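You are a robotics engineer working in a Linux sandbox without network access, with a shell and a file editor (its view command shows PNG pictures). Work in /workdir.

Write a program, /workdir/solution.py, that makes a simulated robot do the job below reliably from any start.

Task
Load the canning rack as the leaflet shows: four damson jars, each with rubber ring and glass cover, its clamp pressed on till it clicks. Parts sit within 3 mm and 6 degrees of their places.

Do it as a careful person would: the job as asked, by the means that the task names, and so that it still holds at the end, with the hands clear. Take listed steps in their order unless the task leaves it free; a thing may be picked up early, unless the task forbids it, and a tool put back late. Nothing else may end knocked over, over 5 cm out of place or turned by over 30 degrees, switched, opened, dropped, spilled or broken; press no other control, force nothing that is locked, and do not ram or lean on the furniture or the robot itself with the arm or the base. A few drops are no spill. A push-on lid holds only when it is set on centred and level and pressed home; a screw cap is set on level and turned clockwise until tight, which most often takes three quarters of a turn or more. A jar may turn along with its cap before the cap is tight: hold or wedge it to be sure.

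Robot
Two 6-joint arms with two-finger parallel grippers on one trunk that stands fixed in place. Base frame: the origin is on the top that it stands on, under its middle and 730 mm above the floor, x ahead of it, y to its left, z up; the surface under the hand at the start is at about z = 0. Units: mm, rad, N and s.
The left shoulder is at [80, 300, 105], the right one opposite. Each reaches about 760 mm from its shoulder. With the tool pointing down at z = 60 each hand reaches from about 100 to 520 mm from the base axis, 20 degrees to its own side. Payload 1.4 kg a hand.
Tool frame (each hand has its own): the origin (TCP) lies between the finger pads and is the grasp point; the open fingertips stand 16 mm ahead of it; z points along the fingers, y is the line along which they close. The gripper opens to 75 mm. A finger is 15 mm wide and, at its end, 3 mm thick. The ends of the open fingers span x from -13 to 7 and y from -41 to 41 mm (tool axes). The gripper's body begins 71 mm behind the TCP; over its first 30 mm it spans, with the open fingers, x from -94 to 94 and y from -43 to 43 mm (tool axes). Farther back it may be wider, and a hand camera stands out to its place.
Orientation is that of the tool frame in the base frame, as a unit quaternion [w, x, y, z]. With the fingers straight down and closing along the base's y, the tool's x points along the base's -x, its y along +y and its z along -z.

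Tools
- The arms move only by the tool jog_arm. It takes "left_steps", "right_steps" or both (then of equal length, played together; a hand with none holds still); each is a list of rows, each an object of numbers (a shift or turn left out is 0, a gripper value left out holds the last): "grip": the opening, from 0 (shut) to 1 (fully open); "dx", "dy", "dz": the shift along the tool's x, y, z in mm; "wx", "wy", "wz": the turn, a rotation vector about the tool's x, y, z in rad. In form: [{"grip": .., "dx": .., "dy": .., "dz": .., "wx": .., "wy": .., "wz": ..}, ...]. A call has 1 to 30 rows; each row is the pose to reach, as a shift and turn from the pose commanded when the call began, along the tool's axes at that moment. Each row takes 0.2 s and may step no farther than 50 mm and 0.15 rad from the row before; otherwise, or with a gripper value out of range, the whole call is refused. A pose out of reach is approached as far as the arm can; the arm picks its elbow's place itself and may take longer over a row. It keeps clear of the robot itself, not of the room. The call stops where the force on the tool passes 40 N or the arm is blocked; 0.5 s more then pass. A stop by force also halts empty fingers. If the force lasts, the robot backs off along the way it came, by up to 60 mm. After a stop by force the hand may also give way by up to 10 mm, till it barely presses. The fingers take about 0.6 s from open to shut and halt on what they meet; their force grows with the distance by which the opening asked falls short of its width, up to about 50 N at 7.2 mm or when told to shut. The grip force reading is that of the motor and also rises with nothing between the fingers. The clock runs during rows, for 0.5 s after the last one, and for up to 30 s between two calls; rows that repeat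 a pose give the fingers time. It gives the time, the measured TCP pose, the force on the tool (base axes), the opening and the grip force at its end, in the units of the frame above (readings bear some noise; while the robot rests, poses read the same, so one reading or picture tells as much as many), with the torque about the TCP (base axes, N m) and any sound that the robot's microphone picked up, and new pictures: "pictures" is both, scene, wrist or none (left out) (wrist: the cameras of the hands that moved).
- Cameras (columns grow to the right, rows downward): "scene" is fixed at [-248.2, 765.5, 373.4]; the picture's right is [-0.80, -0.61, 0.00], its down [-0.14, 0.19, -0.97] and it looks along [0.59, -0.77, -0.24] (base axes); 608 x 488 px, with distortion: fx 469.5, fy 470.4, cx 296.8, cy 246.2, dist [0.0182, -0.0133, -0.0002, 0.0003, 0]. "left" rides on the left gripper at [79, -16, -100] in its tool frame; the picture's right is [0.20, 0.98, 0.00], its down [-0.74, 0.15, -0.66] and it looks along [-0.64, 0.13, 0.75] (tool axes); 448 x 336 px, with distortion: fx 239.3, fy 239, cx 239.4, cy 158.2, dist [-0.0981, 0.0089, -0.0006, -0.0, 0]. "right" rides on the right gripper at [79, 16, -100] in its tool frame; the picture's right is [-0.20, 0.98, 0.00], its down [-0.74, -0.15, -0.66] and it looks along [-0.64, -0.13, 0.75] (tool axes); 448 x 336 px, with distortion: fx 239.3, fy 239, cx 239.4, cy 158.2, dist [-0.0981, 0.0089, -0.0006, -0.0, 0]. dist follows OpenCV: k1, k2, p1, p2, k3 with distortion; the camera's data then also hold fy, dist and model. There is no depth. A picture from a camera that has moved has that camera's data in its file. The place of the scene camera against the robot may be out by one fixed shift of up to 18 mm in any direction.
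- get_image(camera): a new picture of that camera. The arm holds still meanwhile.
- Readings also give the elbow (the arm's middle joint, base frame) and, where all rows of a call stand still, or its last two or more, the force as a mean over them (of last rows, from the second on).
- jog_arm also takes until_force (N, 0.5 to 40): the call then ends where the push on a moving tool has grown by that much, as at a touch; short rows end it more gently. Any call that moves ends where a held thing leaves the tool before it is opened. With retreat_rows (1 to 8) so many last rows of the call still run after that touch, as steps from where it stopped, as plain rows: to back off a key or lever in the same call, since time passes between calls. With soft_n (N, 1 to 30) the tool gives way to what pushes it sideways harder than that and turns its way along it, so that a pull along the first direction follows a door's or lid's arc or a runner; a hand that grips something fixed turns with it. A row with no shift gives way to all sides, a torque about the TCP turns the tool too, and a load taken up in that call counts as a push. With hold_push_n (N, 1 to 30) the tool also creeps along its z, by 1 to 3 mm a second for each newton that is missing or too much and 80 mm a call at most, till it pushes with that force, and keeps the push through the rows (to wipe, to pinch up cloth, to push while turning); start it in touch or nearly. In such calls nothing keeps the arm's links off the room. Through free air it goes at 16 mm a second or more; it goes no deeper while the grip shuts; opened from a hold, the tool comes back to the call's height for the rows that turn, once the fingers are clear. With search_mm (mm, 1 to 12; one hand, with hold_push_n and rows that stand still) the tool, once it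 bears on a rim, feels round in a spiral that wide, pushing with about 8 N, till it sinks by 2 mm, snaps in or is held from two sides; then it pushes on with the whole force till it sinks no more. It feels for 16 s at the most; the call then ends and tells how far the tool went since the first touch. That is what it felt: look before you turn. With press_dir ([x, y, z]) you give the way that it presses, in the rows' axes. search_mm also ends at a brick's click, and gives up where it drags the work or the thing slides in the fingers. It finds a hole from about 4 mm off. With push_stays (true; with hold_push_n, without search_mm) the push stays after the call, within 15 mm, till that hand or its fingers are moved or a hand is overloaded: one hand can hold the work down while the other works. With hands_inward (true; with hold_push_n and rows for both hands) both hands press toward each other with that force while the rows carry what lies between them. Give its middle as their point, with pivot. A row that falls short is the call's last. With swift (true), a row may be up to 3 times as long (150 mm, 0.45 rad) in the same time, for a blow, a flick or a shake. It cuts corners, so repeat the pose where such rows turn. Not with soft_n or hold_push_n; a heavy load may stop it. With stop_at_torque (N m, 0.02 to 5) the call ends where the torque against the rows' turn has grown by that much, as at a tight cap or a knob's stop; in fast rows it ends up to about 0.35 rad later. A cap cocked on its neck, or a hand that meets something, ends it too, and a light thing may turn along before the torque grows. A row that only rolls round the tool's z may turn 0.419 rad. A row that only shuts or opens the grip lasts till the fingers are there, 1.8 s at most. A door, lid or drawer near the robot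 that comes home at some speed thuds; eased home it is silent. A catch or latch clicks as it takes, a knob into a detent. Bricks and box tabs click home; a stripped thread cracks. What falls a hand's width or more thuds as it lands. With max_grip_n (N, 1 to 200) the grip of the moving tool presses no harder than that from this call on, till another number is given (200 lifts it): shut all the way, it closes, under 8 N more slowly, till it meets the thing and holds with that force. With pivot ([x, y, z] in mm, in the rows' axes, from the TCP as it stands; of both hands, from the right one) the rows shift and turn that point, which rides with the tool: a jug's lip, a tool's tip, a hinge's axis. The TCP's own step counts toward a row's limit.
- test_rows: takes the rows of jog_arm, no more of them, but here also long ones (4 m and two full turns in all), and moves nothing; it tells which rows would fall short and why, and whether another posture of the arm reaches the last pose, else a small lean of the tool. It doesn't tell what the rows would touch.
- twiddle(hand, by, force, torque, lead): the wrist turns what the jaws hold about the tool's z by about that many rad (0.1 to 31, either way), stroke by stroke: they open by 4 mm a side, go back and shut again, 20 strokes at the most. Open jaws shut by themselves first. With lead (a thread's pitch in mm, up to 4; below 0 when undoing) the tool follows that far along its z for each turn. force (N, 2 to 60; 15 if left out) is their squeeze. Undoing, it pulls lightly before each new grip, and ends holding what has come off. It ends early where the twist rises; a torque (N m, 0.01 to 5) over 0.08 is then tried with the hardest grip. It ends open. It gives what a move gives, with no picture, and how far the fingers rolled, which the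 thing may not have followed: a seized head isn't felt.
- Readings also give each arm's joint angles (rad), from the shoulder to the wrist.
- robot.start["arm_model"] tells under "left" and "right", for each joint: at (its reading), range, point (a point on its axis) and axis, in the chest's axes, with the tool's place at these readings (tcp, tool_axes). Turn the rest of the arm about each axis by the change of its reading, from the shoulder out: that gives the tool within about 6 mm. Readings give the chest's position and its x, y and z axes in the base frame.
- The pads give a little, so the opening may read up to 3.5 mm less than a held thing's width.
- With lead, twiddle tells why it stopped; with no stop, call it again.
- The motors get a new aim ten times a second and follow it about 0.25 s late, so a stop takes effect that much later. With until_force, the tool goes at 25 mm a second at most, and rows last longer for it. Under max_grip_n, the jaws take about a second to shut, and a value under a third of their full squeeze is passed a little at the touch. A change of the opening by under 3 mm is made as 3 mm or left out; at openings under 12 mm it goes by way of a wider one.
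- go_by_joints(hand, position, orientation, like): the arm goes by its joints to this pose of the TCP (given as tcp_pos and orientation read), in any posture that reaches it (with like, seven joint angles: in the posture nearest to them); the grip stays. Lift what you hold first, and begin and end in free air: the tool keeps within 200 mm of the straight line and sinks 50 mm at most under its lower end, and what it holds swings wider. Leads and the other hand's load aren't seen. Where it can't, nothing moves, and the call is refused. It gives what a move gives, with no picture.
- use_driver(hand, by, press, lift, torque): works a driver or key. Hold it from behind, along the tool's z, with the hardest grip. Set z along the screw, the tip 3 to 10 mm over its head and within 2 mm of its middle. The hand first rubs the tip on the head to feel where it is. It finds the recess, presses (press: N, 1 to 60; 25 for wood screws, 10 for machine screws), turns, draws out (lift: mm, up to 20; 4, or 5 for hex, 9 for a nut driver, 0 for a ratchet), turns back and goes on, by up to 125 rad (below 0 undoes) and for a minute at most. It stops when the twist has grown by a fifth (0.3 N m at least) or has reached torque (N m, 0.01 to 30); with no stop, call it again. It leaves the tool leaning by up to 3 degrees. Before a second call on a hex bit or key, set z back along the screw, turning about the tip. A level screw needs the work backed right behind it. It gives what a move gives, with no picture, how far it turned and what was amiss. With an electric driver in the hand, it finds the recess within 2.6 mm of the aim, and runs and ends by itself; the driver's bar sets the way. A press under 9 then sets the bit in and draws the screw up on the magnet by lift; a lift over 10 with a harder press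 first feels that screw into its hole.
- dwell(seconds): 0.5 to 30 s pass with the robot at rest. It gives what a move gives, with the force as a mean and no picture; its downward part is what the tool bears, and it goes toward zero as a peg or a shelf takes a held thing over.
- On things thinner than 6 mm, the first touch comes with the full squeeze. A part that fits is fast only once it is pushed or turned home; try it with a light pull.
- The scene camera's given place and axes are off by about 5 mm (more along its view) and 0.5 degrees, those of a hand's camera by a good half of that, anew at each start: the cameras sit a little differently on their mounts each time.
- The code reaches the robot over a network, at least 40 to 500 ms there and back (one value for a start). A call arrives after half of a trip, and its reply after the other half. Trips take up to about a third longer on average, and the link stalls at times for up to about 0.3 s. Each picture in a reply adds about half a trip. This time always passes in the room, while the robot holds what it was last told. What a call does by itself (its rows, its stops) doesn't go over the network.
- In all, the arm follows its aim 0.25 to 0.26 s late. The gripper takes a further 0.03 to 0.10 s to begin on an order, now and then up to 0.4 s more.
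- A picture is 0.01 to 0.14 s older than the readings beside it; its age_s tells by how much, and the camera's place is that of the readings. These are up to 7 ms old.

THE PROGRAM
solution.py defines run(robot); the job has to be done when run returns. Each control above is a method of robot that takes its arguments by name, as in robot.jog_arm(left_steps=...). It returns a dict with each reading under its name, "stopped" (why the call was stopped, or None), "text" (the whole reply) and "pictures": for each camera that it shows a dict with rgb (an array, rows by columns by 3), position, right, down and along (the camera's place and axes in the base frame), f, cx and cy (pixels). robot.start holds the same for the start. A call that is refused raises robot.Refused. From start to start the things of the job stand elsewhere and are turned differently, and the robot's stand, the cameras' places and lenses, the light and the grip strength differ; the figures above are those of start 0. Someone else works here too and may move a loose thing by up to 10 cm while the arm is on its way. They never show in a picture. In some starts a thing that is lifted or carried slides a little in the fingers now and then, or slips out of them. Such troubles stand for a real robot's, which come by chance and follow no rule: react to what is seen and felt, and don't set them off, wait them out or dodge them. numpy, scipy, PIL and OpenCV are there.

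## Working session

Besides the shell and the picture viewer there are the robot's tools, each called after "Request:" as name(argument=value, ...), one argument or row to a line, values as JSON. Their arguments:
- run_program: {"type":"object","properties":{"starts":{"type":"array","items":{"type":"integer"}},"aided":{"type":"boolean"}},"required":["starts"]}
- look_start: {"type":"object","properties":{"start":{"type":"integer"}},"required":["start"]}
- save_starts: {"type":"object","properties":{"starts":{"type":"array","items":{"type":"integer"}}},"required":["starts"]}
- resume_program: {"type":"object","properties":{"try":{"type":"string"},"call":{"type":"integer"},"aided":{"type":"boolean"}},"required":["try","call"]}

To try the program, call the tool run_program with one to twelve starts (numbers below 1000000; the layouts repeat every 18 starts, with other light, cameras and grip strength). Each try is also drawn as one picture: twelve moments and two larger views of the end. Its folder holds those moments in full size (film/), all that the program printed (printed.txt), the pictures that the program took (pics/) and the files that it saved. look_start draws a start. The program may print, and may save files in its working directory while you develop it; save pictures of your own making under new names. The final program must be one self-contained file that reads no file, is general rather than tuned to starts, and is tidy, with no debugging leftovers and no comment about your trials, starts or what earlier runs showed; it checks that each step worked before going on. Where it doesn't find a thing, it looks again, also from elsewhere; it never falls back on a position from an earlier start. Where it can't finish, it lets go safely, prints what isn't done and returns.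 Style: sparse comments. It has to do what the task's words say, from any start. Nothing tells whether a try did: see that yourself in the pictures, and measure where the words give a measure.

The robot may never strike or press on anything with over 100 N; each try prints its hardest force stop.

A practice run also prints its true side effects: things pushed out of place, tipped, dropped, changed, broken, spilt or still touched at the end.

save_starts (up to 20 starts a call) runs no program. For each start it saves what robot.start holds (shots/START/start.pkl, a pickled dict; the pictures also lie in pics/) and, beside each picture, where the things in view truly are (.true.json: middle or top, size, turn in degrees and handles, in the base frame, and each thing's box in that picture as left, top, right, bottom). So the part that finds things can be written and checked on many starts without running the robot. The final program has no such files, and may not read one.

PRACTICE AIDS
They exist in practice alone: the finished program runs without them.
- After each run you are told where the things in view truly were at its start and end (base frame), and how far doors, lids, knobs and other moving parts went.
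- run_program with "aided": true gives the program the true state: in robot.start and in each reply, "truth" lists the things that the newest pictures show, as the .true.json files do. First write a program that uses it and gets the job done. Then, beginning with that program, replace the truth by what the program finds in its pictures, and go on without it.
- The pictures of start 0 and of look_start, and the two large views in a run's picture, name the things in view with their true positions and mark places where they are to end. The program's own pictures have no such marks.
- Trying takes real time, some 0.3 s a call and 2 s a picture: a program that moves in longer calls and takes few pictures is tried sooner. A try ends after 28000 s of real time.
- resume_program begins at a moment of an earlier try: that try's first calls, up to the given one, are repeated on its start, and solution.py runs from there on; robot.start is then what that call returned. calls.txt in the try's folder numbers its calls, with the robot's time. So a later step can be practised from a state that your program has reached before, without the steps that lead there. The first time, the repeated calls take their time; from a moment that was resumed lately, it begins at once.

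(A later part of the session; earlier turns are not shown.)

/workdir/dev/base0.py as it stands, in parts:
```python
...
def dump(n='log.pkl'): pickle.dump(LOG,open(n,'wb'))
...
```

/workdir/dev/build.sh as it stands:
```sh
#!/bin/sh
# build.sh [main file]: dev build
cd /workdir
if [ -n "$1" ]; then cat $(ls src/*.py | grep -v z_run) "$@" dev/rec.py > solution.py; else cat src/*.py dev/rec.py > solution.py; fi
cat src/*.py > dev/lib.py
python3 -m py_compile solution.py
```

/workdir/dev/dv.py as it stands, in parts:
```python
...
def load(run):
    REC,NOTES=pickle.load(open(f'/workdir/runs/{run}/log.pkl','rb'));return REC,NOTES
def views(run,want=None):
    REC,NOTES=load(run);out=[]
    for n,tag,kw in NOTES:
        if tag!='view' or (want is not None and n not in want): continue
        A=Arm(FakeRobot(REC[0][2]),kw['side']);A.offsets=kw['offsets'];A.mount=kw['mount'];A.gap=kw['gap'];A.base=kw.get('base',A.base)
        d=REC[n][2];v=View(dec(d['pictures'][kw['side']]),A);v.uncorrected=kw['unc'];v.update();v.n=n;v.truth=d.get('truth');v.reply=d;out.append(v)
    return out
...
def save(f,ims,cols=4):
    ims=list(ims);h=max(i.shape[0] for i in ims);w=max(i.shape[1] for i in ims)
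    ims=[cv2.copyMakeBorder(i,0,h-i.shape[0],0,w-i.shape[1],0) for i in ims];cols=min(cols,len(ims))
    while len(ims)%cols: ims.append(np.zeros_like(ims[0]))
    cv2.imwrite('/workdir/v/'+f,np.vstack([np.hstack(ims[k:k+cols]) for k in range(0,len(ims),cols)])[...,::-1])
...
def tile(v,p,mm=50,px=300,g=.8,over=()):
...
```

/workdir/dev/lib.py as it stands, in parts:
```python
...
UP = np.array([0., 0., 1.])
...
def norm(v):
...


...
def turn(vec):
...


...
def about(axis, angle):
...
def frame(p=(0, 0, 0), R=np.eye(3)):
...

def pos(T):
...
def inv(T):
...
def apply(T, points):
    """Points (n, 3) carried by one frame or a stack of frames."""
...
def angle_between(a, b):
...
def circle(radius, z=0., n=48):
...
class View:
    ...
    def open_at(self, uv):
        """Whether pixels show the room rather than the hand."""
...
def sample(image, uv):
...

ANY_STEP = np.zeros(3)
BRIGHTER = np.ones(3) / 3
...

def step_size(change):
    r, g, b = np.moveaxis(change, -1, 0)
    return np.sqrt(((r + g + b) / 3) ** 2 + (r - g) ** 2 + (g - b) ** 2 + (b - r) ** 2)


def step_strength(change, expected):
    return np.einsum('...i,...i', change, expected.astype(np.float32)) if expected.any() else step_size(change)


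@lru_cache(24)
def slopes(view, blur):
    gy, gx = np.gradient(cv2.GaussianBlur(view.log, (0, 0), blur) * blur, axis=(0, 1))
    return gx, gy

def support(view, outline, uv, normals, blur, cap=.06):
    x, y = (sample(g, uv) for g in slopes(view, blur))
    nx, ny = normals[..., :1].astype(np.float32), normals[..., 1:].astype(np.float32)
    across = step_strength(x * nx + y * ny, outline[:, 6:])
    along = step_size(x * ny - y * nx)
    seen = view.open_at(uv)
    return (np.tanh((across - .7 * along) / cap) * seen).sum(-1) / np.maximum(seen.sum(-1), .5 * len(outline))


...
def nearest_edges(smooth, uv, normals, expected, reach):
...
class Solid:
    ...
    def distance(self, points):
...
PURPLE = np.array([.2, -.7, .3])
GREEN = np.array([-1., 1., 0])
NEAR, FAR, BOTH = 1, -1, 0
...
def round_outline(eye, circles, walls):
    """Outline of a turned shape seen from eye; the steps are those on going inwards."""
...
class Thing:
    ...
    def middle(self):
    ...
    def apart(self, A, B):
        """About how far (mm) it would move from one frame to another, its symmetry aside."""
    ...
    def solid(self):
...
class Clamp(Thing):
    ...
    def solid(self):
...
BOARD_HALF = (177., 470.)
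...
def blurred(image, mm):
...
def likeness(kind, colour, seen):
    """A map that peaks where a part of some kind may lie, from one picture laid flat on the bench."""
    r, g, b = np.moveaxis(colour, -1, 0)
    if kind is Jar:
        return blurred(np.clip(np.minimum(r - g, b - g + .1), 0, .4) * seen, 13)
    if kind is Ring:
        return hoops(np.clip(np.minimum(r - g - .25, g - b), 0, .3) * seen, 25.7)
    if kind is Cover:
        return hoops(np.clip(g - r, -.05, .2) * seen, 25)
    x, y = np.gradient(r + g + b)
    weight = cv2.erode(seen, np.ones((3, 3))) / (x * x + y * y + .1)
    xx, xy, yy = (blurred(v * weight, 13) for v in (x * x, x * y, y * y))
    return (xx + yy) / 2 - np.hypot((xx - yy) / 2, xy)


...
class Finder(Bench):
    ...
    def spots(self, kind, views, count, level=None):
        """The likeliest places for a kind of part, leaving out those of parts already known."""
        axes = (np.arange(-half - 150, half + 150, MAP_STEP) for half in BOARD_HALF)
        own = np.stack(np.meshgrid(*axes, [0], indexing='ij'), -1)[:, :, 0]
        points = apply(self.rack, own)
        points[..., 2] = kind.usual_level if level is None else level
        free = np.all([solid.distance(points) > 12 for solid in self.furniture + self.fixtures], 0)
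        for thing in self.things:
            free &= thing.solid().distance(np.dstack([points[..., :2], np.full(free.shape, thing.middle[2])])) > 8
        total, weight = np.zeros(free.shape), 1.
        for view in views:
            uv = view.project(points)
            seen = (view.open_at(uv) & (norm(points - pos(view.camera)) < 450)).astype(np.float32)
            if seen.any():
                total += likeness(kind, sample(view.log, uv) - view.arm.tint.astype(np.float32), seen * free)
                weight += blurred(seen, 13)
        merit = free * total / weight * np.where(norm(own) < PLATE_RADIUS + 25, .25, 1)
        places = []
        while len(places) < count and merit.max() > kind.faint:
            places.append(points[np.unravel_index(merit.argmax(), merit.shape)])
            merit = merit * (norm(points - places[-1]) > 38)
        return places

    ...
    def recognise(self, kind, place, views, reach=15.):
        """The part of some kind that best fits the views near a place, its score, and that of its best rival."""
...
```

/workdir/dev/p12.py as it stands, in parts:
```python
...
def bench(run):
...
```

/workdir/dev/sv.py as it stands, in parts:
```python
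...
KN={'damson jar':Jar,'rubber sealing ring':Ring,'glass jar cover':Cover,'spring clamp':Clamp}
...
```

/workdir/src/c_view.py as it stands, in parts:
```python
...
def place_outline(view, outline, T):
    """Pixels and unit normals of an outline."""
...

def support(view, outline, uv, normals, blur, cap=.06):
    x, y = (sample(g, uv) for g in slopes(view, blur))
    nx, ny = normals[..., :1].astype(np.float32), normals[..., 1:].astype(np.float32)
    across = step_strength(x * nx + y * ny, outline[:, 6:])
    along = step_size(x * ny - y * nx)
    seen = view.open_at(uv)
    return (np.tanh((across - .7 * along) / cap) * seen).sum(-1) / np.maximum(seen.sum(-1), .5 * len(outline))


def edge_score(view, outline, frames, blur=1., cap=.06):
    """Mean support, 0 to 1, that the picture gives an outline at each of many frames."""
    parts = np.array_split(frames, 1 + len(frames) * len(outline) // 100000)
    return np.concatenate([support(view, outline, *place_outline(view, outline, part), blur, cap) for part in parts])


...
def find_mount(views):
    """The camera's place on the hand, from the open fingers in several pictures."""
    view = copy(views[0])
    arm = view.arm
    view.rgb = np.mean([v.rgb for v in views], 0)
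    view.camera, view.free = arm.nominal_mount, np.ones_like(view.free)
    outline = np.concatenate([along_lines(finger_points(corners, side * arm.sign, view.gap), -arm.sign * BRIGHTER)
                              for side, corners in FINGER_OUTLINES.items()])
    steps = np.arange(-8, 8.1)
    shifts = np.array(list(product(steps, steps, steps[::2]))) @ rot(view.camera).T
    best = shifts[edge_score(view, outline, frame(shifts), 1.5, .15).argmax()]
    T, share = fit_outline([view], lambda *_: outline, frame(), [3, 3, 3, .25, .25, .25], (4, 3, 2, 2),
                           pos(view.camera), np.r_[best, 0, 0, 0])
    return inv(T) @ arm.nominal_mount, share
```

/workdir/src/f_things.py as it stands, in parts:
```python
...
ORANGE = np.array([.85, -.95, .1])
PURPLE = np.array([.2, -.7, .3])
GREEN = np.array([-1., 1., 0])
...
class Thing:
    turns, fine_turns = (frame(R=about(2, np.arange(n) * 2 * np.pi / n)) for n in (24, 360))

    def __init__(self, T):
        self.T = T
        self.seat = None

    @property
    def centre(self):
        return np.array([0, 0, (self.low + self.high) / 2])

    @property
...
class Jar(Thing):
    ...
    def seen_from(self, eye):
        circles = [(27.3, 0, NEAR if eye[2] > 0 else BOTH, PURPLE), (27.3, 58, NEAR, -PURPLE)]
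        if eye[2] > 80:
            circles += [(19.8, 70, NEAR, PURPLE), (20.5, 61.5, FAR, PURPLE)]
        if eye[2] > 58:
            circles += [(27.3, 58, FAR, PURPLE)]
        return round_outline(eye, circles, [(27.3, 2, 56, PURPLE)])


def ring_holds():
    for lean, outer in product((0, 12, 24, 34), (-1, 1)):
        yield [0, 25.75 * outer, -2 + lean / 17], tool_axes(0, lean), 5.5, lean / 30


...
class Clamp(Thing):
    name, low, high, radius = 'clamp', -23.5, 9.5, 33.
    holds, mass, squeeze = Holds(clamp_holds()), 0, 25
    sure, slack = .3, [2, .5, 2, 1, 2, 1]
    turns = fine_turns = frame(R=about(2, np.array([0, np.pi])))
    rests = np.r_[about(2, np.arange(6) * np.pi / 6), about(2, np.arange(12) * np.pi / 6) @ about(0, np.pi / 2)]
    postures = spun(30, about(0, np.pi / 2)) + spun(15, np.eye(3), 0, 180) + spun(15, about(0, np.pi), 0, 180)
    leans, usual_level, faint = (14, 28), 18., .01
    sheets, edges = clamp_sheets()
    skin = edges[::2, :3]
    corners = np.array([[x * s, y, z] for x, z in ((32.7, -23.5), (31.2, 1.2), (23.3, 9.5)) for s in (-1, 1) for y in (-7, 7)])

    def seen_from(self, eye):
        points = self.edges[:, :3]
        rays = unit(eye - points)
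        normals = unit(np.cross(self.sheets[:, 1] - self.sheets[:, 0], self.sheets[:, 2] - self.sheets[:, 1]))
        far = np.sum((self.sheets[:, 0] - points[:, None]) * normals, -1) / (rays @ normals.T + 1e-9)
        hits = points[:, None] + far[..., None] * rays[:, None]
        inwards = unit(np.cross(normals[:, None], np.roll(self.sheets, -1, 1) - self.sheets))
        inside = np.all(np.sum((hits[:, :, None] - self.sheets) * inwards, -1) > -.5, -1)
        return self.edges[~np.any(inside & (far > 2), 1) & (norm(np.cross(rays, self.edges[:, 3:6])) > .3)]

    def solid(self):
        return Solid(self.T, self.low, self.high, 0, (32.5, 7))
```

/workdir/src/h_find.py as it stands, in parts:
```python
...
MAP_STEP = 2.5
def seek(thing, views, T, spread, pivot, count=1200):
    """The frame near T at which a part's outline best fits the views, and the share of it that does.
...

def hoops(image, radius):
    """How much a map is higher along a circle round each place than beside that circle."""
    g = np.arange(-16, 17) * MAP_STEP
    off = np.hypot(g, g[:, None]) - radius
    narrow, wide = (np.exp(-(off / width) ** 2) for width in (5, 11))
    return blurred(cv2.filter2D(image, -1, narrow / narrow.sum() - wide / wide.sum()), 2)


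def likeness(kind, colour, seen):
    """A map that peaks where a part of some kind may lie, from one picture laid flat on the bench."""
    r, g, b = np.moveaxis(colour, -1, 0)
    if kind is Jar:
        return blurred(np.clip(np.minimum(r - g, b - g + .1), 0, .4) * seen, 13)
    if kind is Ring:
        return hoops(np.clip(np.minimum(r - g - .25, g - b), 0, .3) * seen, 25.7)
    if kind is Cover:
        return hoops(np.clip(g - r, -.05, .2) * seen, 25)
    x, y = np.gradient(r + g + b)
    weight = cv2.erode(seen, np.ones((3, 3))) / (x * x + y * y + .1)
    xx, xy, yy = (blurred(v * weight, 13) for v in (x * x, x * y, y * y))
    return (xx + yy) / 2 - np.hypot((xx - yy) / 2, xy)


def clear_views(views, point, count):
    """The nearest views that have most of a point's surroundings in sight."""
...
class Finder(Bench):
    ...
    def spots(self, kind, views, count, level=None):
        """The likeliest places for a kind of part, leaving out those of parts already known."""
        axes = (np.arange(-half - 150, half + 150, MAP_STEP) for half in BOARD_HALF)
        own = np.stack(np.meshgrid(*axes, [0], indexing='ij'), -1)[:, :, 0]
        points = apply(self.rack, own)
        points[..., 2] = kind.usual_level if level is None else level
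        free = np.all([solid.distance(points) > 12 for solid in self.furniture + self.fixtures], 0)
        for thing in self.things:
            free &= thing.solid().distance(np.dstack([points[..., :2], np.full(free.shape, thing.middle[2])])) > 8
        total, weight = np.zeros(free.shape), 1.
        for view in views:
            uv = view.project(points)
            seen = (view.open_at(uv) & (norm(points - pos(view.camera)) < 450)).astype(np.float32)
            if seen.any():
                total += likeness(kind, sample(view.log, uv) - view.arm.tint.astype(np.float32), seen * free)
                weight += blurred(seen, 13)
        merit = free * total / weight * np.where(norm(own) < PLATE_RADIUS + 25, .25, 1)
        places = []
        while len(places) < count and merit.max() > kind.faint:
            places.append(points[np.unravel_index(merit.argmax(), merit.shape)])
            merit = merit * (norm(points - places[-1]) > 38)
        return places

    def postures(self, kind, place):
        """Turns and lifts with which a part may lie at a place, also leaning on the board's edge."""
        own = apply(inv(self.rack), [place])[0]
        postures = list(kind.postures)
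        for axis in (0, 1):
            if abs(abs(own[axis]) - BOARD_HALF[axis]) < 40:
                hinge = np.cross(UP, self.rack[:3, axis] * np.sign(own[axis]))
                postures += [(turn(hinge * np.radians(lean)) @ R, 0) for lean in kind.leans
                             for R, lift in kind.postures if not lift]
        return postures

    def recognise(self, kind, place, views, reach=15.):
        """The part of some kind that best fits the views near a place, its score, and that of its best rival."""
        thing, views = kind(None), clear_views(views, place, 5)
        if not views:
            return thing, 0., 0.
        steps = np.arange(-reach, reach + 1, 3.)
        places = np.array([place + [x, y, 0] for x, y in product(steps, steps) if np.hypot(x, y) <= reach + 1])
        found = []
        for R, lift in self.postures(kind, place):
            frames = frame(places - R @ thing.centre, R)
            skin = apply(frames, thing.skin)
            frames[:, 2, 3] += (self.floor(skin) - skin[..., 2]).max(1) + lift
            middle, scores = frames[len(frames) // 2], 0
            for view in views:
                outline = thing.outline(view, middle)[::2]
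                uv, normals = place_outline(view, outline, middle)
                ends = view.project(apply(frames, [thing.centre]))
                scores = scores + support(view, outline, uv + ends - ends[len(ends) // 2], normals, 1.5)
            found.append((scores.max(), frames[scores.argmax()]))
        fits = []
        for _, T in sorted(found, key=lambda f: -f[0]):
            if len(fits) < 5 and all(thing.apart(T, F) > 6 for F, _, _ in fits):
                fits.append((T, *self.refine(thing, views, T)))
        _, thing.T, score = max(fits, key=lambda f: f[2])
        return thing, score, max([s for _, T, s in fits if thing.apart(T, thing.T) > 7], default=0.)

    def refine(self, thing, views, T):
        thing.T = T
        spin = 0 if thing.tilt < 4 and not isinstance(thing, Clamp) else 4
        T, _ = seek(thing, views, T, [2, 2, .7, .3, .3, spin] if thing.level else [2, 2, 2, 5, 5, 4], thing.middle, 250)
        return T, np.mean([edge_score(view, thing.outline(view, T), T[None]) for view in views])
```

View /workdir/v/a.png

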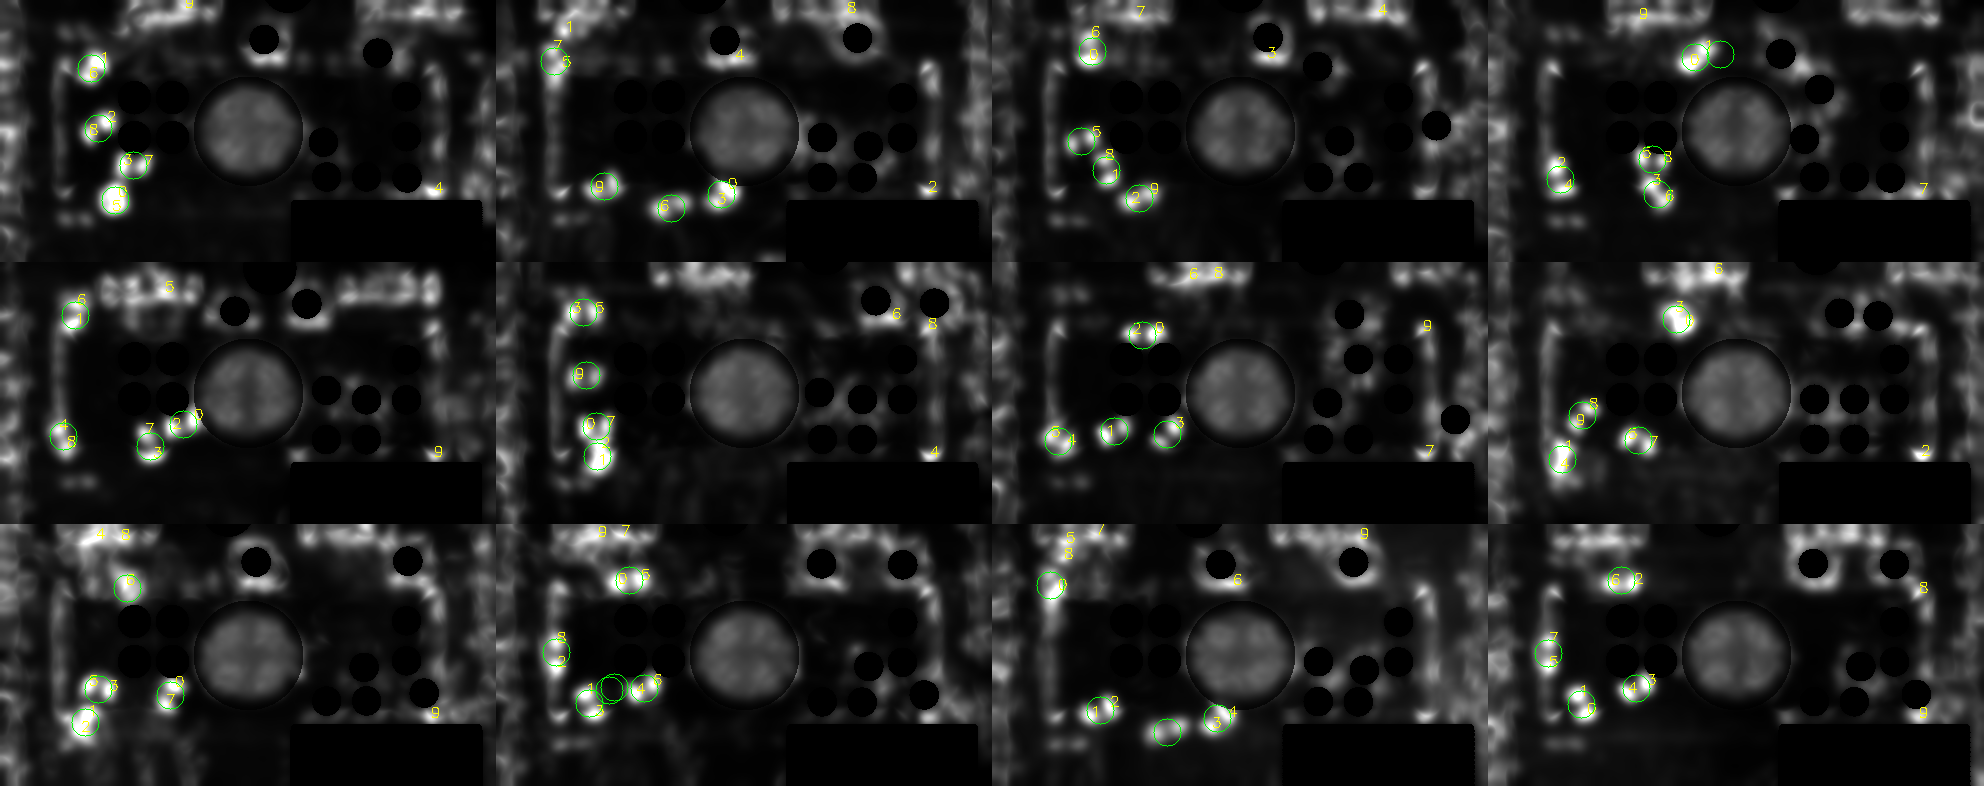

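```bash
cd /workdir && python3 - <<'E'
p='src/h_find.py';s=open(p).read()
s=s.replace("    return (xx + yy) / 2 - np.hypot((xx - yy) / 2, xy)\n","    return blurred((xx + yy) / 2 - np.hypot((xx - yy) / 2, xy), 16)\n")
a,b=s.index('        free = np.all([solid'),s.index('        total, weight')
s=s[:a]+'''        taken = [(solid, z, 12) for solid in self.furniture + self.fixtures for z in (2, 22)]
        taken += [(thing.solid(), thing.middle[2], 8) for thing in self.things]
        free = np.all([solid.distance(points * [1, 1, 0] + [0, 0, z]) > margin for solid, z, margin in taken], 0)
        plain = free & ((kind is not Clamp) | (np.abs(np.max(np.abs(own[..., :2]) - BOARD_HALF, -1)) > 4))
'''+s[b:].replace("seen * free)","seen * plain)")
s=s.replace("for thing in self.things]\n        free","for thing in self.things]\n        free")
open(p,'w').write(s)
p='src/c_view.py';s=open(p).read()
s=s.replace("(across - .7 * along) / cap","(across - ALONG * along) / cap").replace("ANY_STEP = np.zeros(3)","ALONG = .7\nANY_STEP = np.zeros(3)")
open(p,'w').write(s)
E
cat > dev/p14.py <<'E'
import sys,time;sys.path.insert(0,'/workdir/dev')
from p12 import *
import lib
lib.ALONG=float(sys.argv[1]);res=[]
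for run in sys.argv[2:]:
    B,V,T,C=bench(run);print(run)
    for K in(Jar,Ring,Cover):
        fs=sorted([B.recognise(K,p,V) for p in B.spots(K,V,4)],key=lambda f:-f[1]);B.things+=[f[0] for f in fs]
    K=Clamp;out=[];t0=time.time()
    for p in B.spots(K,V,7):
        th,s,r=B.recognise(K,p,V,18);t=min([t for t in T if KN[t['name']] is K],key=lambda t:norm((t['c']-p)[:2]));d=norm((t['c']-p)[:2])
        o=f"{s:.2f}/{r:.2f}"+(f"(d{d:.0f} e{norm(th.middle-t['c']):.0f} t{th.tilt-t['tilt']:.0f})" if d<30 else 'X')
        c=[c for c in C if c['t']['centre']==t['centre']]
        if d<30 and c:
            W=views(run,set(c[0]['views']));t2,s,r=B.recognise(K,th.middle,W,12)
            o+=f"[{s:.2f}/{r:.2f} e{norm(t2.middle-t['c']):.0f} t{t2.tilt-t['tilt']:.0f} a{th.apart(th.T,t2.T):.0f}]";res.append((run,c[0]['views'],t2.T,t))
        out.append(o)
    print(' ',f'{time.time()-t0:.0f}s',*out)
pickle.dump(res,open(f'/tmp/cl_{sys.argv[1]}.pkl','wb'))
E
dev/build.sh; export OMP_NUM_THREADS=1; R="029_start18 029_start21 029_start23 029_start26 029_start27 029_start29 029_start32"; (python3 dev/p14.py .7 $R > /tmp/a &  python3 dev/p14.py 1.8 $R >/tmp/b; wait); cat /tmp/a /tmp/b
```

```text
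029_start18
  14s 0.58/0.47(d17 e3 t-1)[0.68/0.54 e3 t-1 a5] 0.65/0.46(d21 e2 t-0)[0.69/0.34 e2 t0 a1] 0.61/0.23(d22 e3 t-0)[0.65/0.35 e3 t-0 a2] 0.58/0.48(d7 e2 t0)[0.76/0.50 e3 t-0 a2] 0.41/0.40X 0.64/0.46(d23 e3 t1)[0.59/0.52 e3 t2 a6] 0.49/0.47X
029_start21
  16s 0.73/0.51(d20 e1 t0)[0.61/0.51 e1 t0 a0] 0.60/0.48(d18 e1 t-0)[0.62/0.50 e2 t-0 a1] 0.25/0.25X 0.58/0.50(d23 e1 t0)[0.62/0.49 e2 t-0 a2] 0.69/0.68(d23 e8 t-7)[0.62/0.58 e4 t-7 a8] 0.71/0.53(d26 e1 t-0)[0.62/0.52 e3 t-0 a3] 0.29/0.26X
029_start23
  11s 0.51/0.47X 0.58/0.45(d24 e1 t0)[0.64/0.29 e1 t0 a3] 0.57/0.42(d23 e1 t0)[0.61/0.42 e2 t-0 a2] 0.54/0.40(d25 e3 t0)[0.64/0.29 e1 t-0 a2] 0.69/0.67(d7 e8 t-0)[0.67/0.62 e8 t-3 a10] 0.50/0.46(d28 e7 t2)[0.52/0.49 e3 t-7 a16] 0.51/0.47(d19 e3 t0)[0.61/0.42 e2 t-0 a5]
029_start26
  12s 0.26/0.25X 0.64/0.54(d23 e1 t-9)[0.57/0.49 e2 t-9 a2] 0.30/0.28X 0.53/0.48(d22 e1 t0)[0.65/0.35 e1 t-0 a1] 0.39/0.36X 0.53/0.45(d24 e2 t0)[0.65/0.35 e1 t-0 a2] 0.61/0.42(d18 e1 t0)[0.65/0.32 e2 t0 a2]
029_start27
  15s 0.70/0.53(d18 e2 t0)[0.70/0.41 e2 t-0 a2] 0.44/0.42(d24 e4 t0)[0.65/0.34 e2 t0 a12] 0.69/0.68(d22 e3 t0)[0.76/0.59 e3 t1 a4] 0.25/0.22X 0.75/0.72(d19 e4 t12)[0.76/0.59 e3 t2 a8] 0.59/0.58X 0.70/0.54(d21 e2 t0)[0.70/0.41 e2 t-0 a2]
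029_start29
  18s 0.72/0.51(d20 e1 t0)[0.76/0.46 e1 t-0 a1] 0.71/0.56(d9 e1 t-3)[0.76/0.59 e1 t-4 a3] 0.54/0.43(d19 e1 t-0)[0.73/0.37 e1 t0 a1] 0.72/0.48(d19 e1 t0)[0.76/0.60 e1 t-0 a1] 0.55/0.38(d23 e1 t-0)[0.74/0.34 e1 t0 a1] 0.40/0.32X 0.57/0.53(d10 e2 t0)[0.73/0.36 e2 t-0 a2]
029_start32
  13s 0.65/0.43(d20 e1 t-0)[0.61/0.43 e1 t-0 a2] 0.67/0.49(d16 e2 t-0)[0.17/0.13 e15 t-90 a73] 0.68/0.52(d22 e1 t-0)[0.17/0.14 e15 t-90 a75] 0.65/0.38(d18 e1 t-0)[0.61/0.43 e1 t-0 a3] 0.55/0.50(d23 e2 t2)[0.71/0.52 e3 t1 a7] 0.57/0.44X 0.37/0.36X
029_start18
  14s 0.29/0.18(d17 e3 t-1)[0.36/0.30 e4 t2 a4] 0.42/0.22(d21 e2 t-0)[0.50/0.12 e2 t0 a1] 0.35/0.05(d22 e2 t-0)[0.45/0.12 e3 t-0 a1] 0.28/0.13(d7 e2 t0)[0.57/0.28 e3 t1 a3] 0.13/0.11X 0.14/0.13(d23 e28 t26)[0.12/0.12 e33 t13 a13] 0.16/0.16X
029_start21
  17s 0.42/0.14(d20 e1 t0)[0.38/0.22 e1 t0 a0] 0.33/0.08(d18 e1 t-0)[0.42/0.18 e2 t-0 a1] 0.01/0.01X 0.17/0.15(d23 e5 t18)[0.42/0.18 e2 t-0 a16] 0.50/0.47(d23 e8 t-7)[0.30/0.29 e7 t-10 a8] 0.40/0.19(d26 e1 t-0)[0.41/0.26 e3 t-0 a3] 0.06/-0.01X
029_start23
  10s 0.21/0.11X 0.13/0.08(d24 e9 t-0)[0.43/0.05 e1 t0 a10] 0.35/0.14(d23 e1 t-0)[0.43/0.21 e2 t-0 a2] 0.29/0.03(d25 e3 t0)[0.43/0.03 e1 t0 a2] 0.36/0.33(d7 e21 t70)[0.49/0.32 e8 t-3 a63] 0.24/0.23(d28 e6 t-1)[0.31/0.29 e3 t-6 a13] 0.32/0.27(d19 e2 t0)[0.43/0.21 e2 t-0 a4]
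029_start26
  11s 0.03/0.02X 0.31/0.24(d23 e2 t-9)[0.34/0.26 e2 t-9 a4] 0.01/0.01X 0.24/0.17(d22 e1 t0)[0.43/0.06 e1 t-0 a1] 0.06/0.04X 0.23/0.12(d24 e2 t0)[0.43/0.05 e1 t-0 a2] 0.37/0.23(d18 e1 t0)[0.47/0.13 e2 t0 a2]
029_start27
  15s 0.46/0.26(d18 e2 t0)[0.50/0.16 e2 t-0 a1] 0.33/0.14(d24 e2 t0)[0.45/0.11 e2 t0 a1] 0.47/0.46(d22 e5 t24)[0.54/0.37 e3 t1 a17] 0.05/0.01X 0.54/0.50(d19 e4 t12)[0.54/0.39 e3 t1 a9] 0.35/0.30X 0.46/0.32(d21 e2 t0)[0.50/0.16 e2 t-0 a2]
029_start29
  18s 0.49/0.20(d20 e1 t0)[0.58/0.27 e1 t-0 a1] 0.40/0.27(d9 e1 t3)[0.55/0.24 e1 t-4 a6] 0.24/0.14(d19 e0 t-0)[0.54/0.28 e1 t0 a1] 0.49/0.22(d19 e1 t0)[0.58/0.26 e1 t-0 a1] 0.24/0.11(d23 e1 t-0)[0.55/0.12 e1 t0 a1] 0.15/0.08X 0.31/0.21(d10 e2 t0)[0.59/0.20 e2 t-0 a2]
029_start32
  12s 0.41/0.19(d20 e1 t-0)[0.39/0.17 e1 t-0 a2] 0.42/0.27(d16 e2 t0)[0.06/0.02 e14 t-90 a72] 0.42/0.16(d22 e1 t-0)[0.06/0.02 e15 t-90 a72] 0.41/0.14(d18 e1 t-0)[0.40/0.18 e1 t-0 a2] 0.15/0.11(d23 e5 t2)[0.49/0.32 e3 t1 a8] 0.15/0.09X 0.14/0.14X
```

```bash
cd /workdir && python3 - <<'E'
p='src/c_view.py';s=open(p).read()
s=s.replace("ALONG = .7\n","").replace("(across - ALONG * along) / cap","(across - strict * along) / cap")
s=s.replace("def support(view, outline, uv, normals, blur, cap=.06):","def support(view, outline, uv, normals, blur, cap=.06, strict=.7):")
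s=s.replace("def edge_score(view, outline, frames, blur=1., cap=.06):","def edge_score(view, outline, frames, blur=1., **how):")
s=s.replace("*place_outline(view, outline, part), blur, cap)","*place_outline(view, outline, part), blur, **how)").replace("frame(shifts), 1.5, .15)","frame(shifts), 1.5, cap=.15)")
open(p,'w').write(s)
p='src/h_find.py';s=open(p).read()
s=s.replace("    return blurred((xx + yy) / 2 - np.hypot((xx - yy) / 2, xy), 16)\n","    return cv2.filter2D((xx + yy) / 2 - np.hypot((xx - yy) / 2, xy), -1, hoop(24, 14))\n")
s=s.replace('''def hoops(image, radius):
    """How much a map is higher along a circle round each place than beside that circle."""
    g = np.arange(-16, 17) * MAP_STEP
    off = np.hypot(g, g[:, None]) - radius
    narrow, wide = (np.exp(-(off / width) ** 2) for width in (5, 11))
    return blurred(cv2.filter2D(image, -1, narrow / narrow.sum() - wide / wide.sum()), 2)
''','''def hoop(radius, width):
    g = np.arange(-18, 19) * MAP_STEP
    weights = np.exp(-((np.hypot(g, g[:, None]) - radius) / width) ** 2)
    return weights / weights.sum()
''')
s=s.replace("return hoops(np.clip(np.minimum(r - g - .25, g - b), 0, .3) * seen, 25.7)","return cv2.filter2D(np.clip(np.minimum(r - g - .25, g - b), 0, .3) * seen, -1, hoop(25.7, 5.5) - hoop(25.7, 11))")
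s=s.replace("return hoops(np.clip(g - r, -.05, .2) * seen, 25)","return cv2.filter2D(np.clip(g - r, -.05, .2) * seen, -1, hoop(25, 5.5) - hoop(25, 11))")
s=s.replace("normals, 1.5)","normals, blur)").replace('''            for view in views:
                outline = thing.outline(view, middle)[::2]''','''            for view in views:
                blur = round(1000 / norm(place - pos(view.camera))) / 2
                outline = thing.outline(view, middle)[::2]''')
s=s.replace('''    def postures(self, kind, place):
        """Turns and lifts with which a part may lie at a place, also leaning on the board's edge."""
        own = apply(inv(self.rack), [place])[0]
        postures = list(kind.postures)
        for axis in (0, 1):
            if abs(abs(own[axis]) - BOARD_HALF[axis]) < 40:
                hinge = np.cross(UP, self.rack[:3, axis] * np.sign(own[axis]))
                postures += [(turn(hinge * np.radians(lean)) @ R, 0) for lean in kind.leans
                             for R, lift in kind.postures if not lift]
        return postures
''','''    def edges_near(self, place, reach):
        """Directions along the board's edges near a place, with the board to their left."""
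        own = apply(inv(self.rack), [place])[0]
        return [np.cross(UP, self.rack[:3, k] * np.sign(own[k])) for k in (0, 1) if abs(abs(own[k]) - BOARD_HALF[k]) < reach]

    def postures(self, kind, place):
        """Turns and lifts with which a part may lie at a place, also leaning on the board's edge."""
        leans = [turn(edge * np.radians(lean)) for edge in self.edges_near(place, 42) for lean in kind.leans]
        return kind.postures + [(lean @ R, 0) for lean in leans for R, lift in kind.postures if not lift]

    def doubt(self, thing, mm):
        """By how much a resting part may be off the frame that it is thought to have."""
        spin = 0 if thing.tilt < 4 and not isinstance(thing, Clamp) else 20 if isinstance(thing, Ring) else 4
        if thing.level and not self.edges_near(thing.middle, 25):
            return [mm, mm, .6, .2, .2, spin]
        return [mm, mm, 1.5, 4, 4, spin]
''')
s=s.replace('''        spin = 0 if thing.tilt < 4 and not isinstance(thing, Clamp) else 4
        T, _ = seek(thing, views, T, [2, 2, .7, .3, .3, spin] if thing.level else [2, 2, 2, 5, 5, 4], thing.middle, 250)
        return T, np.mean([edge_score(view, thing.outline(view, T), T[None]) for view in views])''','''        T, _ = seek(thing, views, T, self.doubt(thing, 2), thing.middle, 300)
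        return T, np.mean([edge_score(view, thing.outline(view, T), T[None], strict=thing.strict) for view in views])''')
open(p,'w').write(s)
p='src/f_things.py';s=open(p).read()
s=s.replace("    turns, fine_turns = (frame(R=about(2, np.arange(n) * 2 * np.pi / n)) for n in (24, 360))\n","    turns, fine_turns = (frame(R=about(2, np.arange(n) * 2 * np.pi / n)) for n in (24, 360))\n    strict = .7\n")
s=s.replace("leans, usual_level, faint = (14, 28), 18., .01","leans, usual_level, faint, strict = (13, 26), 18., .01, 1.6")
open(p,'w').write(s)
E
cat > dev/p15.py <<'E'
import sys,time;sys.path.insert(0,'/workdir/dev')
from p12 import *
D=[]
for run in sys.argv[1:]:
    B,V,T,C=bench(run)
    for t in T:
        if 'damson' not in t['name']: continue
        c=[c for c in C if c['t']['centre']==t['centre']];W=views(run,set(c[0]['views'])) if c else []
        if t['tilt']>80:
            a=np.radians(t['yaw']);best=None
            for k in(0,1):
                R=about(2,a+np.pi/2+k*np.pi)@about(1,np.radians(88))
                if (R[0,2]<0 and abs(R[0,2])>.7) or R[1,2]>.7: best=R
            R=best
        elif t['tilt']>3: R=turn(B.edges_near(t['c'],40)[0]*np.radians(t['tilt']))
        else: R=np.eye(3)
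        j=Jar(None);Tj=frame(t['c']-R@j.centre,R)
        D.append((run,Tj,t['tilt'],[v.n for v in W],[v.n for v in clear_views(V,t['c'],5)]))
pickle.dump(D,open('dev/jars.pkl','wb'))
E
cat > dev/p16.py <<'E'
import sys,time;sys.path.insert(0,'/workdir/dev')
from dv import *
D=pickle.load(open('dev/jars.pkl','rb'));ims=[]
for run,T,tilt,W,S in [d for d in D if d[3]][int(sys.argv[1])::int(sys.argv[2])][:4]:
    j=Jar(T)
    for v in views(run,set(W[:3])): ims.append(tile(v,j.middle,52,440,.7,[(j,T,(0,255,0))]))
save('a.png',ims,4)
E
dev/build.sh; python3 dev/p15.py $(ls runs | grep 029_); python3 dev/p16.py 0 3
```

```text
(no output)
```

View /workdir/v/a.png

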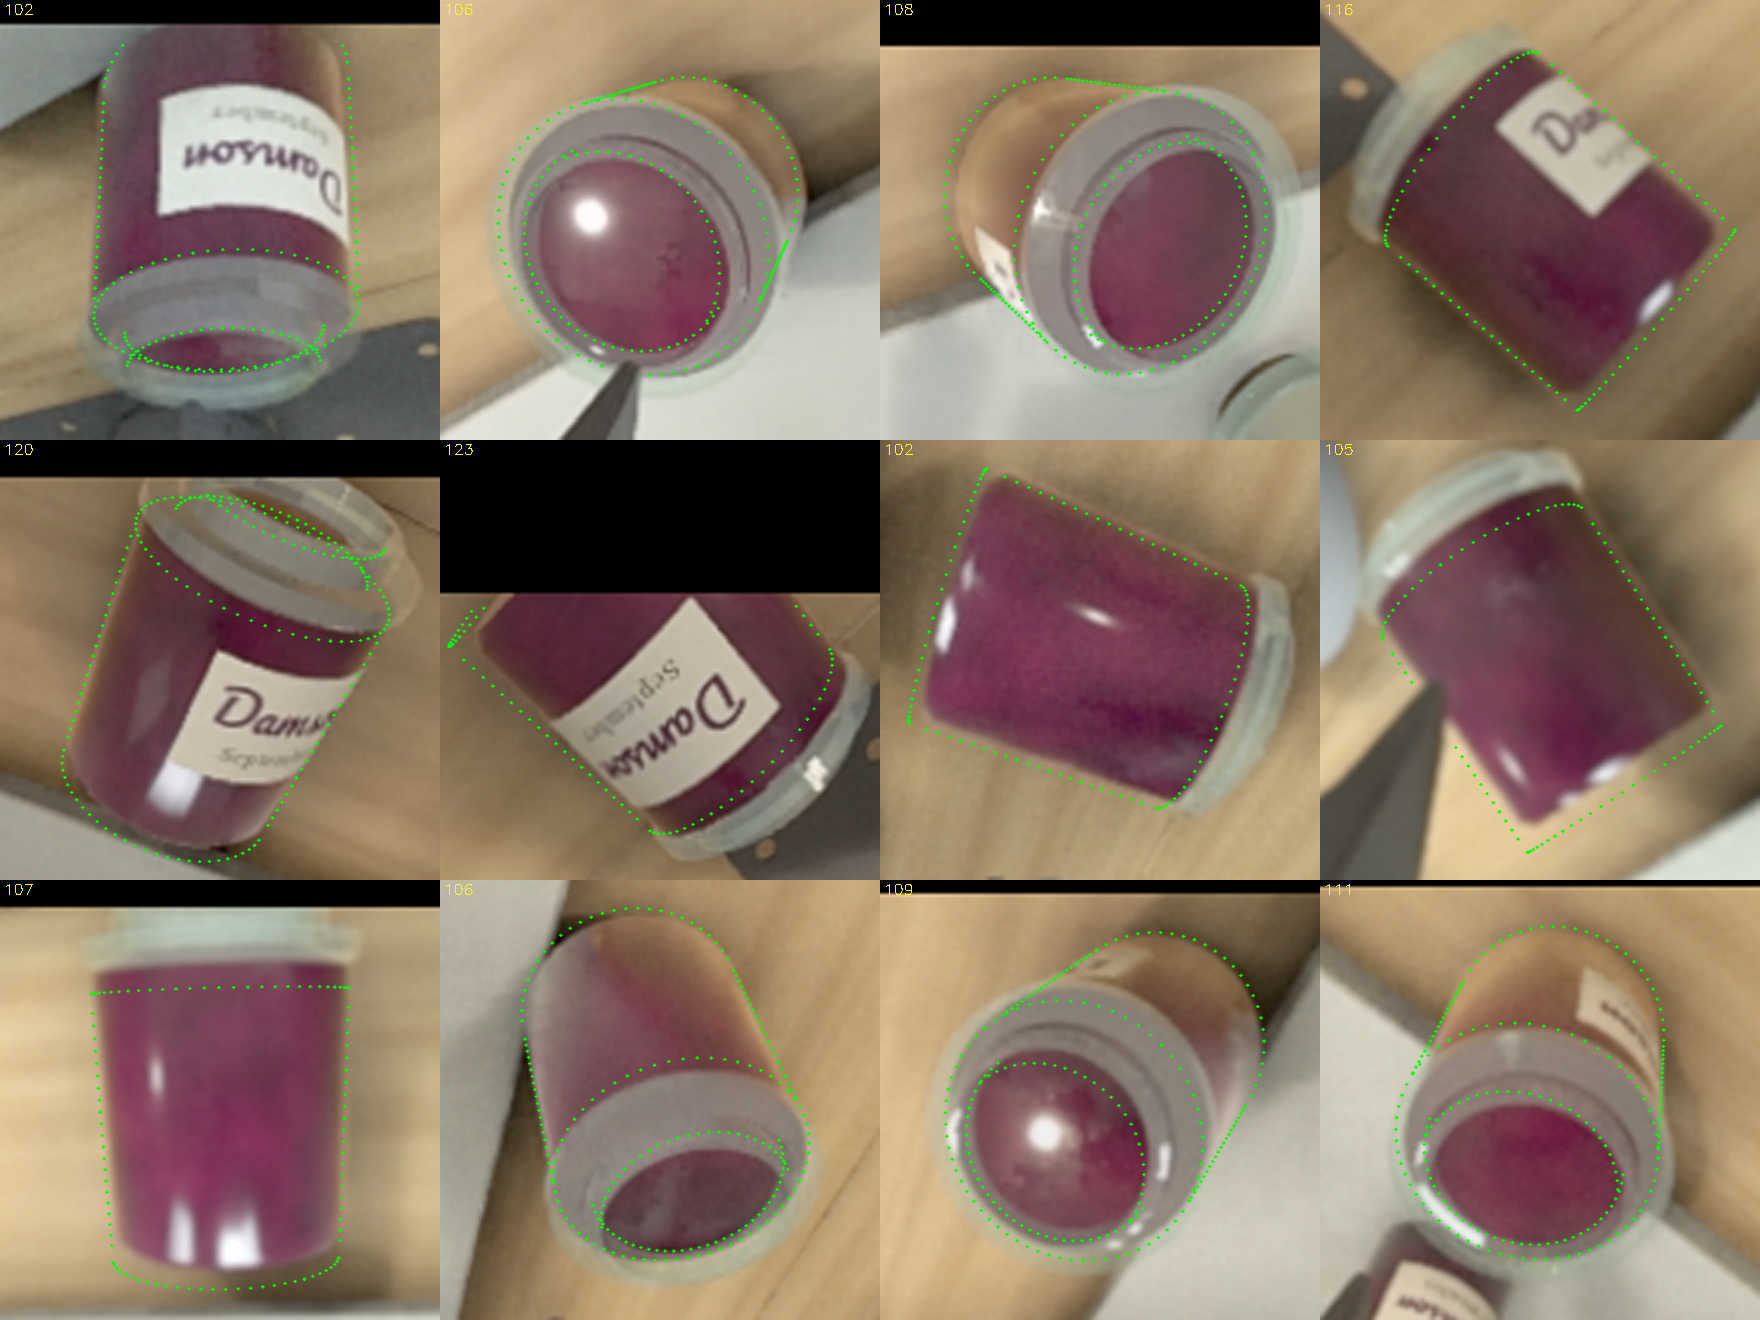

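```bash
cd /workdir && python3 - <<'E'
p='src/c_view.py';s=open(p).read()
s=s.replace("    along = step_size(x * ny - y * nx)\n","    along = np.abs(step_strength(x * ny - y * nx, outline[:, 6:]))\n")
a,b=s.index('def step_size'),s.index('@lru_cache')
s=s[:a]+'''def step_strength(change, expected):
    if expected.any():
        return np.einsum('...i,...i', change, expected.astype(np.float32))
    r, g, b = np.moveaxis(change, -1, 0)
    return np.sqrt(((r + g + b) / 3) ** 2 + (r - g) ** 2 + (g - b) ** 2 + (b - r) ** 2)


'''+s[b:]
open(p,'w').write(s)
E
cat > dev/p17.py <<'E'
import sys,time;sys.path.insert(0,'/workdir/dev')
from dv import *
import lib
D=pickle.load(open('dev/jars.pkl','rb'))
P=PURPLE
parts={'bottom':([(27.3,0,NEAR,P)],[]),'shoulderN':([(27.3,58,NEAR,-P)],[]),'lipN':([(19.8,70,NEAR,P)],[]),'jamF':([(20.5,61.5,FAR,P)],[]),'shoulderF':([(27.3,58,FAR,P)],[]),'wall':([],[(27.3,2,56,P)]),
 'flangeF':([(29,65,FAR,GREEN)],[])}
R={};E=[]
for run,T,tilt,W,S in D:
    V=views(run,set(W+S));j=Jar(T)
    T2,sh=seek(j,V,T,[3,3,.6,.2,.2,0] if tilt<3 else [3,3,1,3,3,3],j.middle,300);E.append(np.r_[tilt,apply(inv(T),[Jar(T2).middle])[0]-j.centre,angle_between(T[:3,2],T2[:3,2]),sh])
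    for v in V:
        eye=apply(inv(T2),[pos(v.camera)])[0];ang=int(angle_between(eye-[0,0,50],UP)//20);sm=cv2.GaussianBlur(v.log,(0,0),.7)
        for k,(c,w) in parts.items():
            try: ol=round_outline(eye,c,w)
            except ValueError: continue
            if not len(ol): continue
            uv,n=place_outline(v,ol,T2);ok=v.open_at(uv)
            if ok.sum()<5: continue
            o,wt=nearest_edges(sm,uv[ok],n[ok],ol[ok,6:],3);mm=norm(eye-[0,0,50])/239
            st=step_strength(sample(sm,uv[ok]+n[ok]*(o[:,None]+1))-sample(sm,uv[ok]+n[ok]*(o[:,None]-1)),ol[ok,6:])
            R.setdefault((k,ang),[]).append((np.median(o)*mm,np.median(st),np.std(o)*mm))
for k in parts:
    print(k.ljust(10),*[f"{a*20}:n{len(R[k,a])} {np.median(R[k,a],0)[0]:+.1f}±{np.std(R[k,a],0)[0]:.1f} s{np.median(R[k,a],0)[1]:.2f} |" for a in range(7) if (k,a) in R])
E=np.array(E)
for m in(E[:,0]<3,(E[:,0]>3)&(E[:,0]<60),E[:,0]>60): print(m.sum(),E[m].mean(0),E[m].std(0))
E
dev/build.sh; python3 dev/p17.py
```

```text
bottom     0:n17 -2.5±1.4 s0.01 | 20:n48 -2.0±1.1 s0.02 | 40:n44 +1.5±1.6 s0.06 | 60:n29 +0.9±1.5 s0.10 | 80:n23 +0.0±1.4 s0.13 | 100:n25 -2.0±1.5 s0.00 | 120:n9 -0.4±1.1 s0.02 |
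shoulderN  0:n17 -2.6±1.2 s0.03 | 20:n48 -1.2±1.0 s0.04 | 40:n44 -0.4±0.8 s0.11 | 60:n30 -0.2±1.0 s0.16 | 80:n24 -2.4±1.8 s-0.01 | 100:n24 -2.4±1.4 s-0.03 | 120:n9 -3.0±2.6 s-0.07 |
lipN       0:n18 +0.5±0.8 s0.18 | 20:n48 +1.0±0.9 s0.19 | 40:n44 +0.8±0.8 s0.16 | 60:n27 -0.1±1.2 s0.04 | 80:n23 -0.7±1.5 s0.01 | 100:n24 -2.0±1.6 s0.00 | 120:n9 -3.0±1.0 s0.05 |
jamF       0:n21 +0.7±0.8 s0.15 | 20:n46 +0.3±0.7 s0.16 | 40:n43 +0.2±0.9 s0.14 | 60:n26 +0.1±0.8 s0.05 | 80:n24 -2.4±2.5 s0.00 | 100:n25 -0.9±1.1 s0.01 | 120:n9 -2.4±1.2 s0.01 |
shoulderF  0:n21 +0.2±0.6 s0.05 | 20:n47 +0.3±0.9 s0.06 | 40:n43 +0.9±1.0 s0.09 | 60:n26 +0.5±0.8 s0.04 | 80:n24 -0.5±2.0 s0.01 | 100:n25 -0.2±0.7 s0.02 | 120:n9 -0.9±0.9 s0.01 |
wall       0:n17 +0.6±1.2 s0.03 | 20:n48 +0.5±1.1 s0.03 | 40:n44 +1.0±1.4 s0.06 | 60:n30 +0.3±1.3 s0.08 | 80:n24 +0.0±1.4 s0.08 | 100:n25 -0.1±1.2 s0.09 | 120:n9 -0.7±1.3 s0.15 |
flangeF    0:n21 -0.1±0.7 s0.03 | 20:n46 +0.1±0.7 s0.04 | 40:n43 +0.5±0.9 s0.04 | 60:n25 -0.2±0.9 s0.05 | 80:n24 -1.9±1.8 s0.03 | 100:n25 -0.8±0.8 s0.03 | 120:n9 -1.2±1.2 s0.02 |
24 [ 0.    0.22  0.94 -0.14  0.01  0.31] [0.   1.54 0.92 0.22 0.   0.04]
4 [15.25  0.98  1.43 -0.13  1.45  0.34] [0.83 0.35 1.   0.47 0.65 0.03]
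12 [88.   -0.02  0.21  1.7   2.5   0.24] [0.   0.62 1.75 3.03 1.31 0.05]
```

```bash
cd /workdir && python3 - <<'E'
p='src/f_things.py';s=open(p).read()
s=s.replace("PURPLE = np.array([.2, -.7, .3])","PURPLE = np.array([.3, -1.3, .4])")
a,b=s.index("        circles = [(27.3, 0, NEAR"),s.index("def ring_holds")
s=s[:a]+'''        slant = angle_between(eye - [0, 0, 50], UP)
        circles = []
        if slant > 25:
            circles += [(27.3, 58, NEAR, -PURPLE * np.sign(eye[2] - 58))]
        if slant > 38:
            circles += [(26.5, 1, NEAR if eye[2] > 1 else FAR, PURPLE)]
        if slant < 68:
            circles += [(19.2, 70, NEAR, PURPLE), (20.2, 61.5, FAR, PURPLE), (26.8, 58, FAR, PURPLE)]
        return round_outline(eye, circles, [(26.8, 4, 56, PURPLE)] * int(slant > 38))


'''+s[b:]
open(p,'w').write(s)
p='dev/p17.py';s=open(p).read()
a,b=s.index("parts={"),s.index("R={}")
s=s[:a]+'''PARTS=lambda eye:{'bottom':([(26.5,1,NEAR if eye[2]>1 else FAR,P)],[]),'shoulderN':([(27.3,58,NEAR,-P*np.sign(eye[2]-58))],[]),'lipN':([(19.2,70,NEAR,P)],[]),'jamF':([(20.2,61.5,FAR,P)],[]),'shoulderF':([(26.8,58,FAR,P)],[]),'wall':([],[(26.8,4,56,P)])}
parts=PARTS(UP)
'''+s[b:].replace("in parts.items()","in PARTS(eye).items()")
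open(p,'w').write(s)
E
dev/build.sh; python3 dev/p17.py
```

```text
bottom     0:n17 -2.6±1.7 s0.04 | 20:n48 -2.6±1.1 s0.04 | 40:n46 +1.1±1.2 s0.17 | 60:n30 +0.6±1.0 s0.25 | 80:n19 +0.3±1.0 s0.32 | 100:n27 -0.2±1.2 s0.27 | 120:n9 -0.7±1.0 s0.25 |
shoulderN  0:n16 -2.3±1.2 s0.07 | 20:n48 -1.1±0.8 s0.12 | 40:n46 -0.3±1.0 s0.29 | 60:n31 +0.0±0.9 s0.41 | 80:n20 +0.1±1.2 s0.45 | 100:n26 +0.1±1.2 s0.49 | 120:n9 -0.1±0.7 s0.53 |
lipN       0:n16 +0.1±1.2 s0.43 | 20:n48 +0.3±0.5 s0.43 | 40:n46 +0.1±0.8 s0.36 | 60:n28 -0.1±1.0 s0.10 | 80:n19 -0.3±2.0 s0.01 | 100:n26 -2.4±1.6 s0.02 | 120:n9 -2.6±1.1 s0.50 |
jamF       0:n20 +0.5±0.7 s0.34 | 20:n47 +0.4±0.6 s0.37 | 40:n44 +0.2±0.9 s0.32 | 60:n28 +0.3±0.8 s0.13 | 80:n20 -2.8±2.1 s-0.01 | 100:n27 -0.4±1.0 s0.02 | 120:n9 -1.6±1.4 s0.00 |
shoulderF  0:n20 -0.0±0.5 s0.12 | 20:n47 +0.0±0.6 s0.18 | 40:n44 +0.5±0.8 s0.23 | 60:n28 -0.2±0.8 s0.10 | 80:n20 -0.4±1.4 s0.03 | 100:n27 -0.6±0.7 s0.05 | 120:n9 -0.4±1.0 s0.04 |
wall       0:n16 +0.8±0.9 s0.09 | 20:n48 +0.8±1.2 s0.09 | 40:n46 +1.3±1.0 s0.17 | 60:n31 +0.9±1.3 s0.22 | 80:n20 +0.8±1.4 s0.28 | 100:n27 +0.1±1.0 s0.29 | 120:n9 +0.2±0.9 s0.39 |
24 [ 0.   -0.    0.95 -0.06  0.01  0.52] [0.   1.22 0.88 0.32 0.   0.07]
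4 [15.25  0.17  1.18 -0.04  1.16  0.51] [0.83 0.72 0.47 0.57 1.11 0.04]
12 [88.    0.07 -0.24  1.02  2.48  0.43] [0.   0.68 1.42 1.64 1.71 0.05]
```

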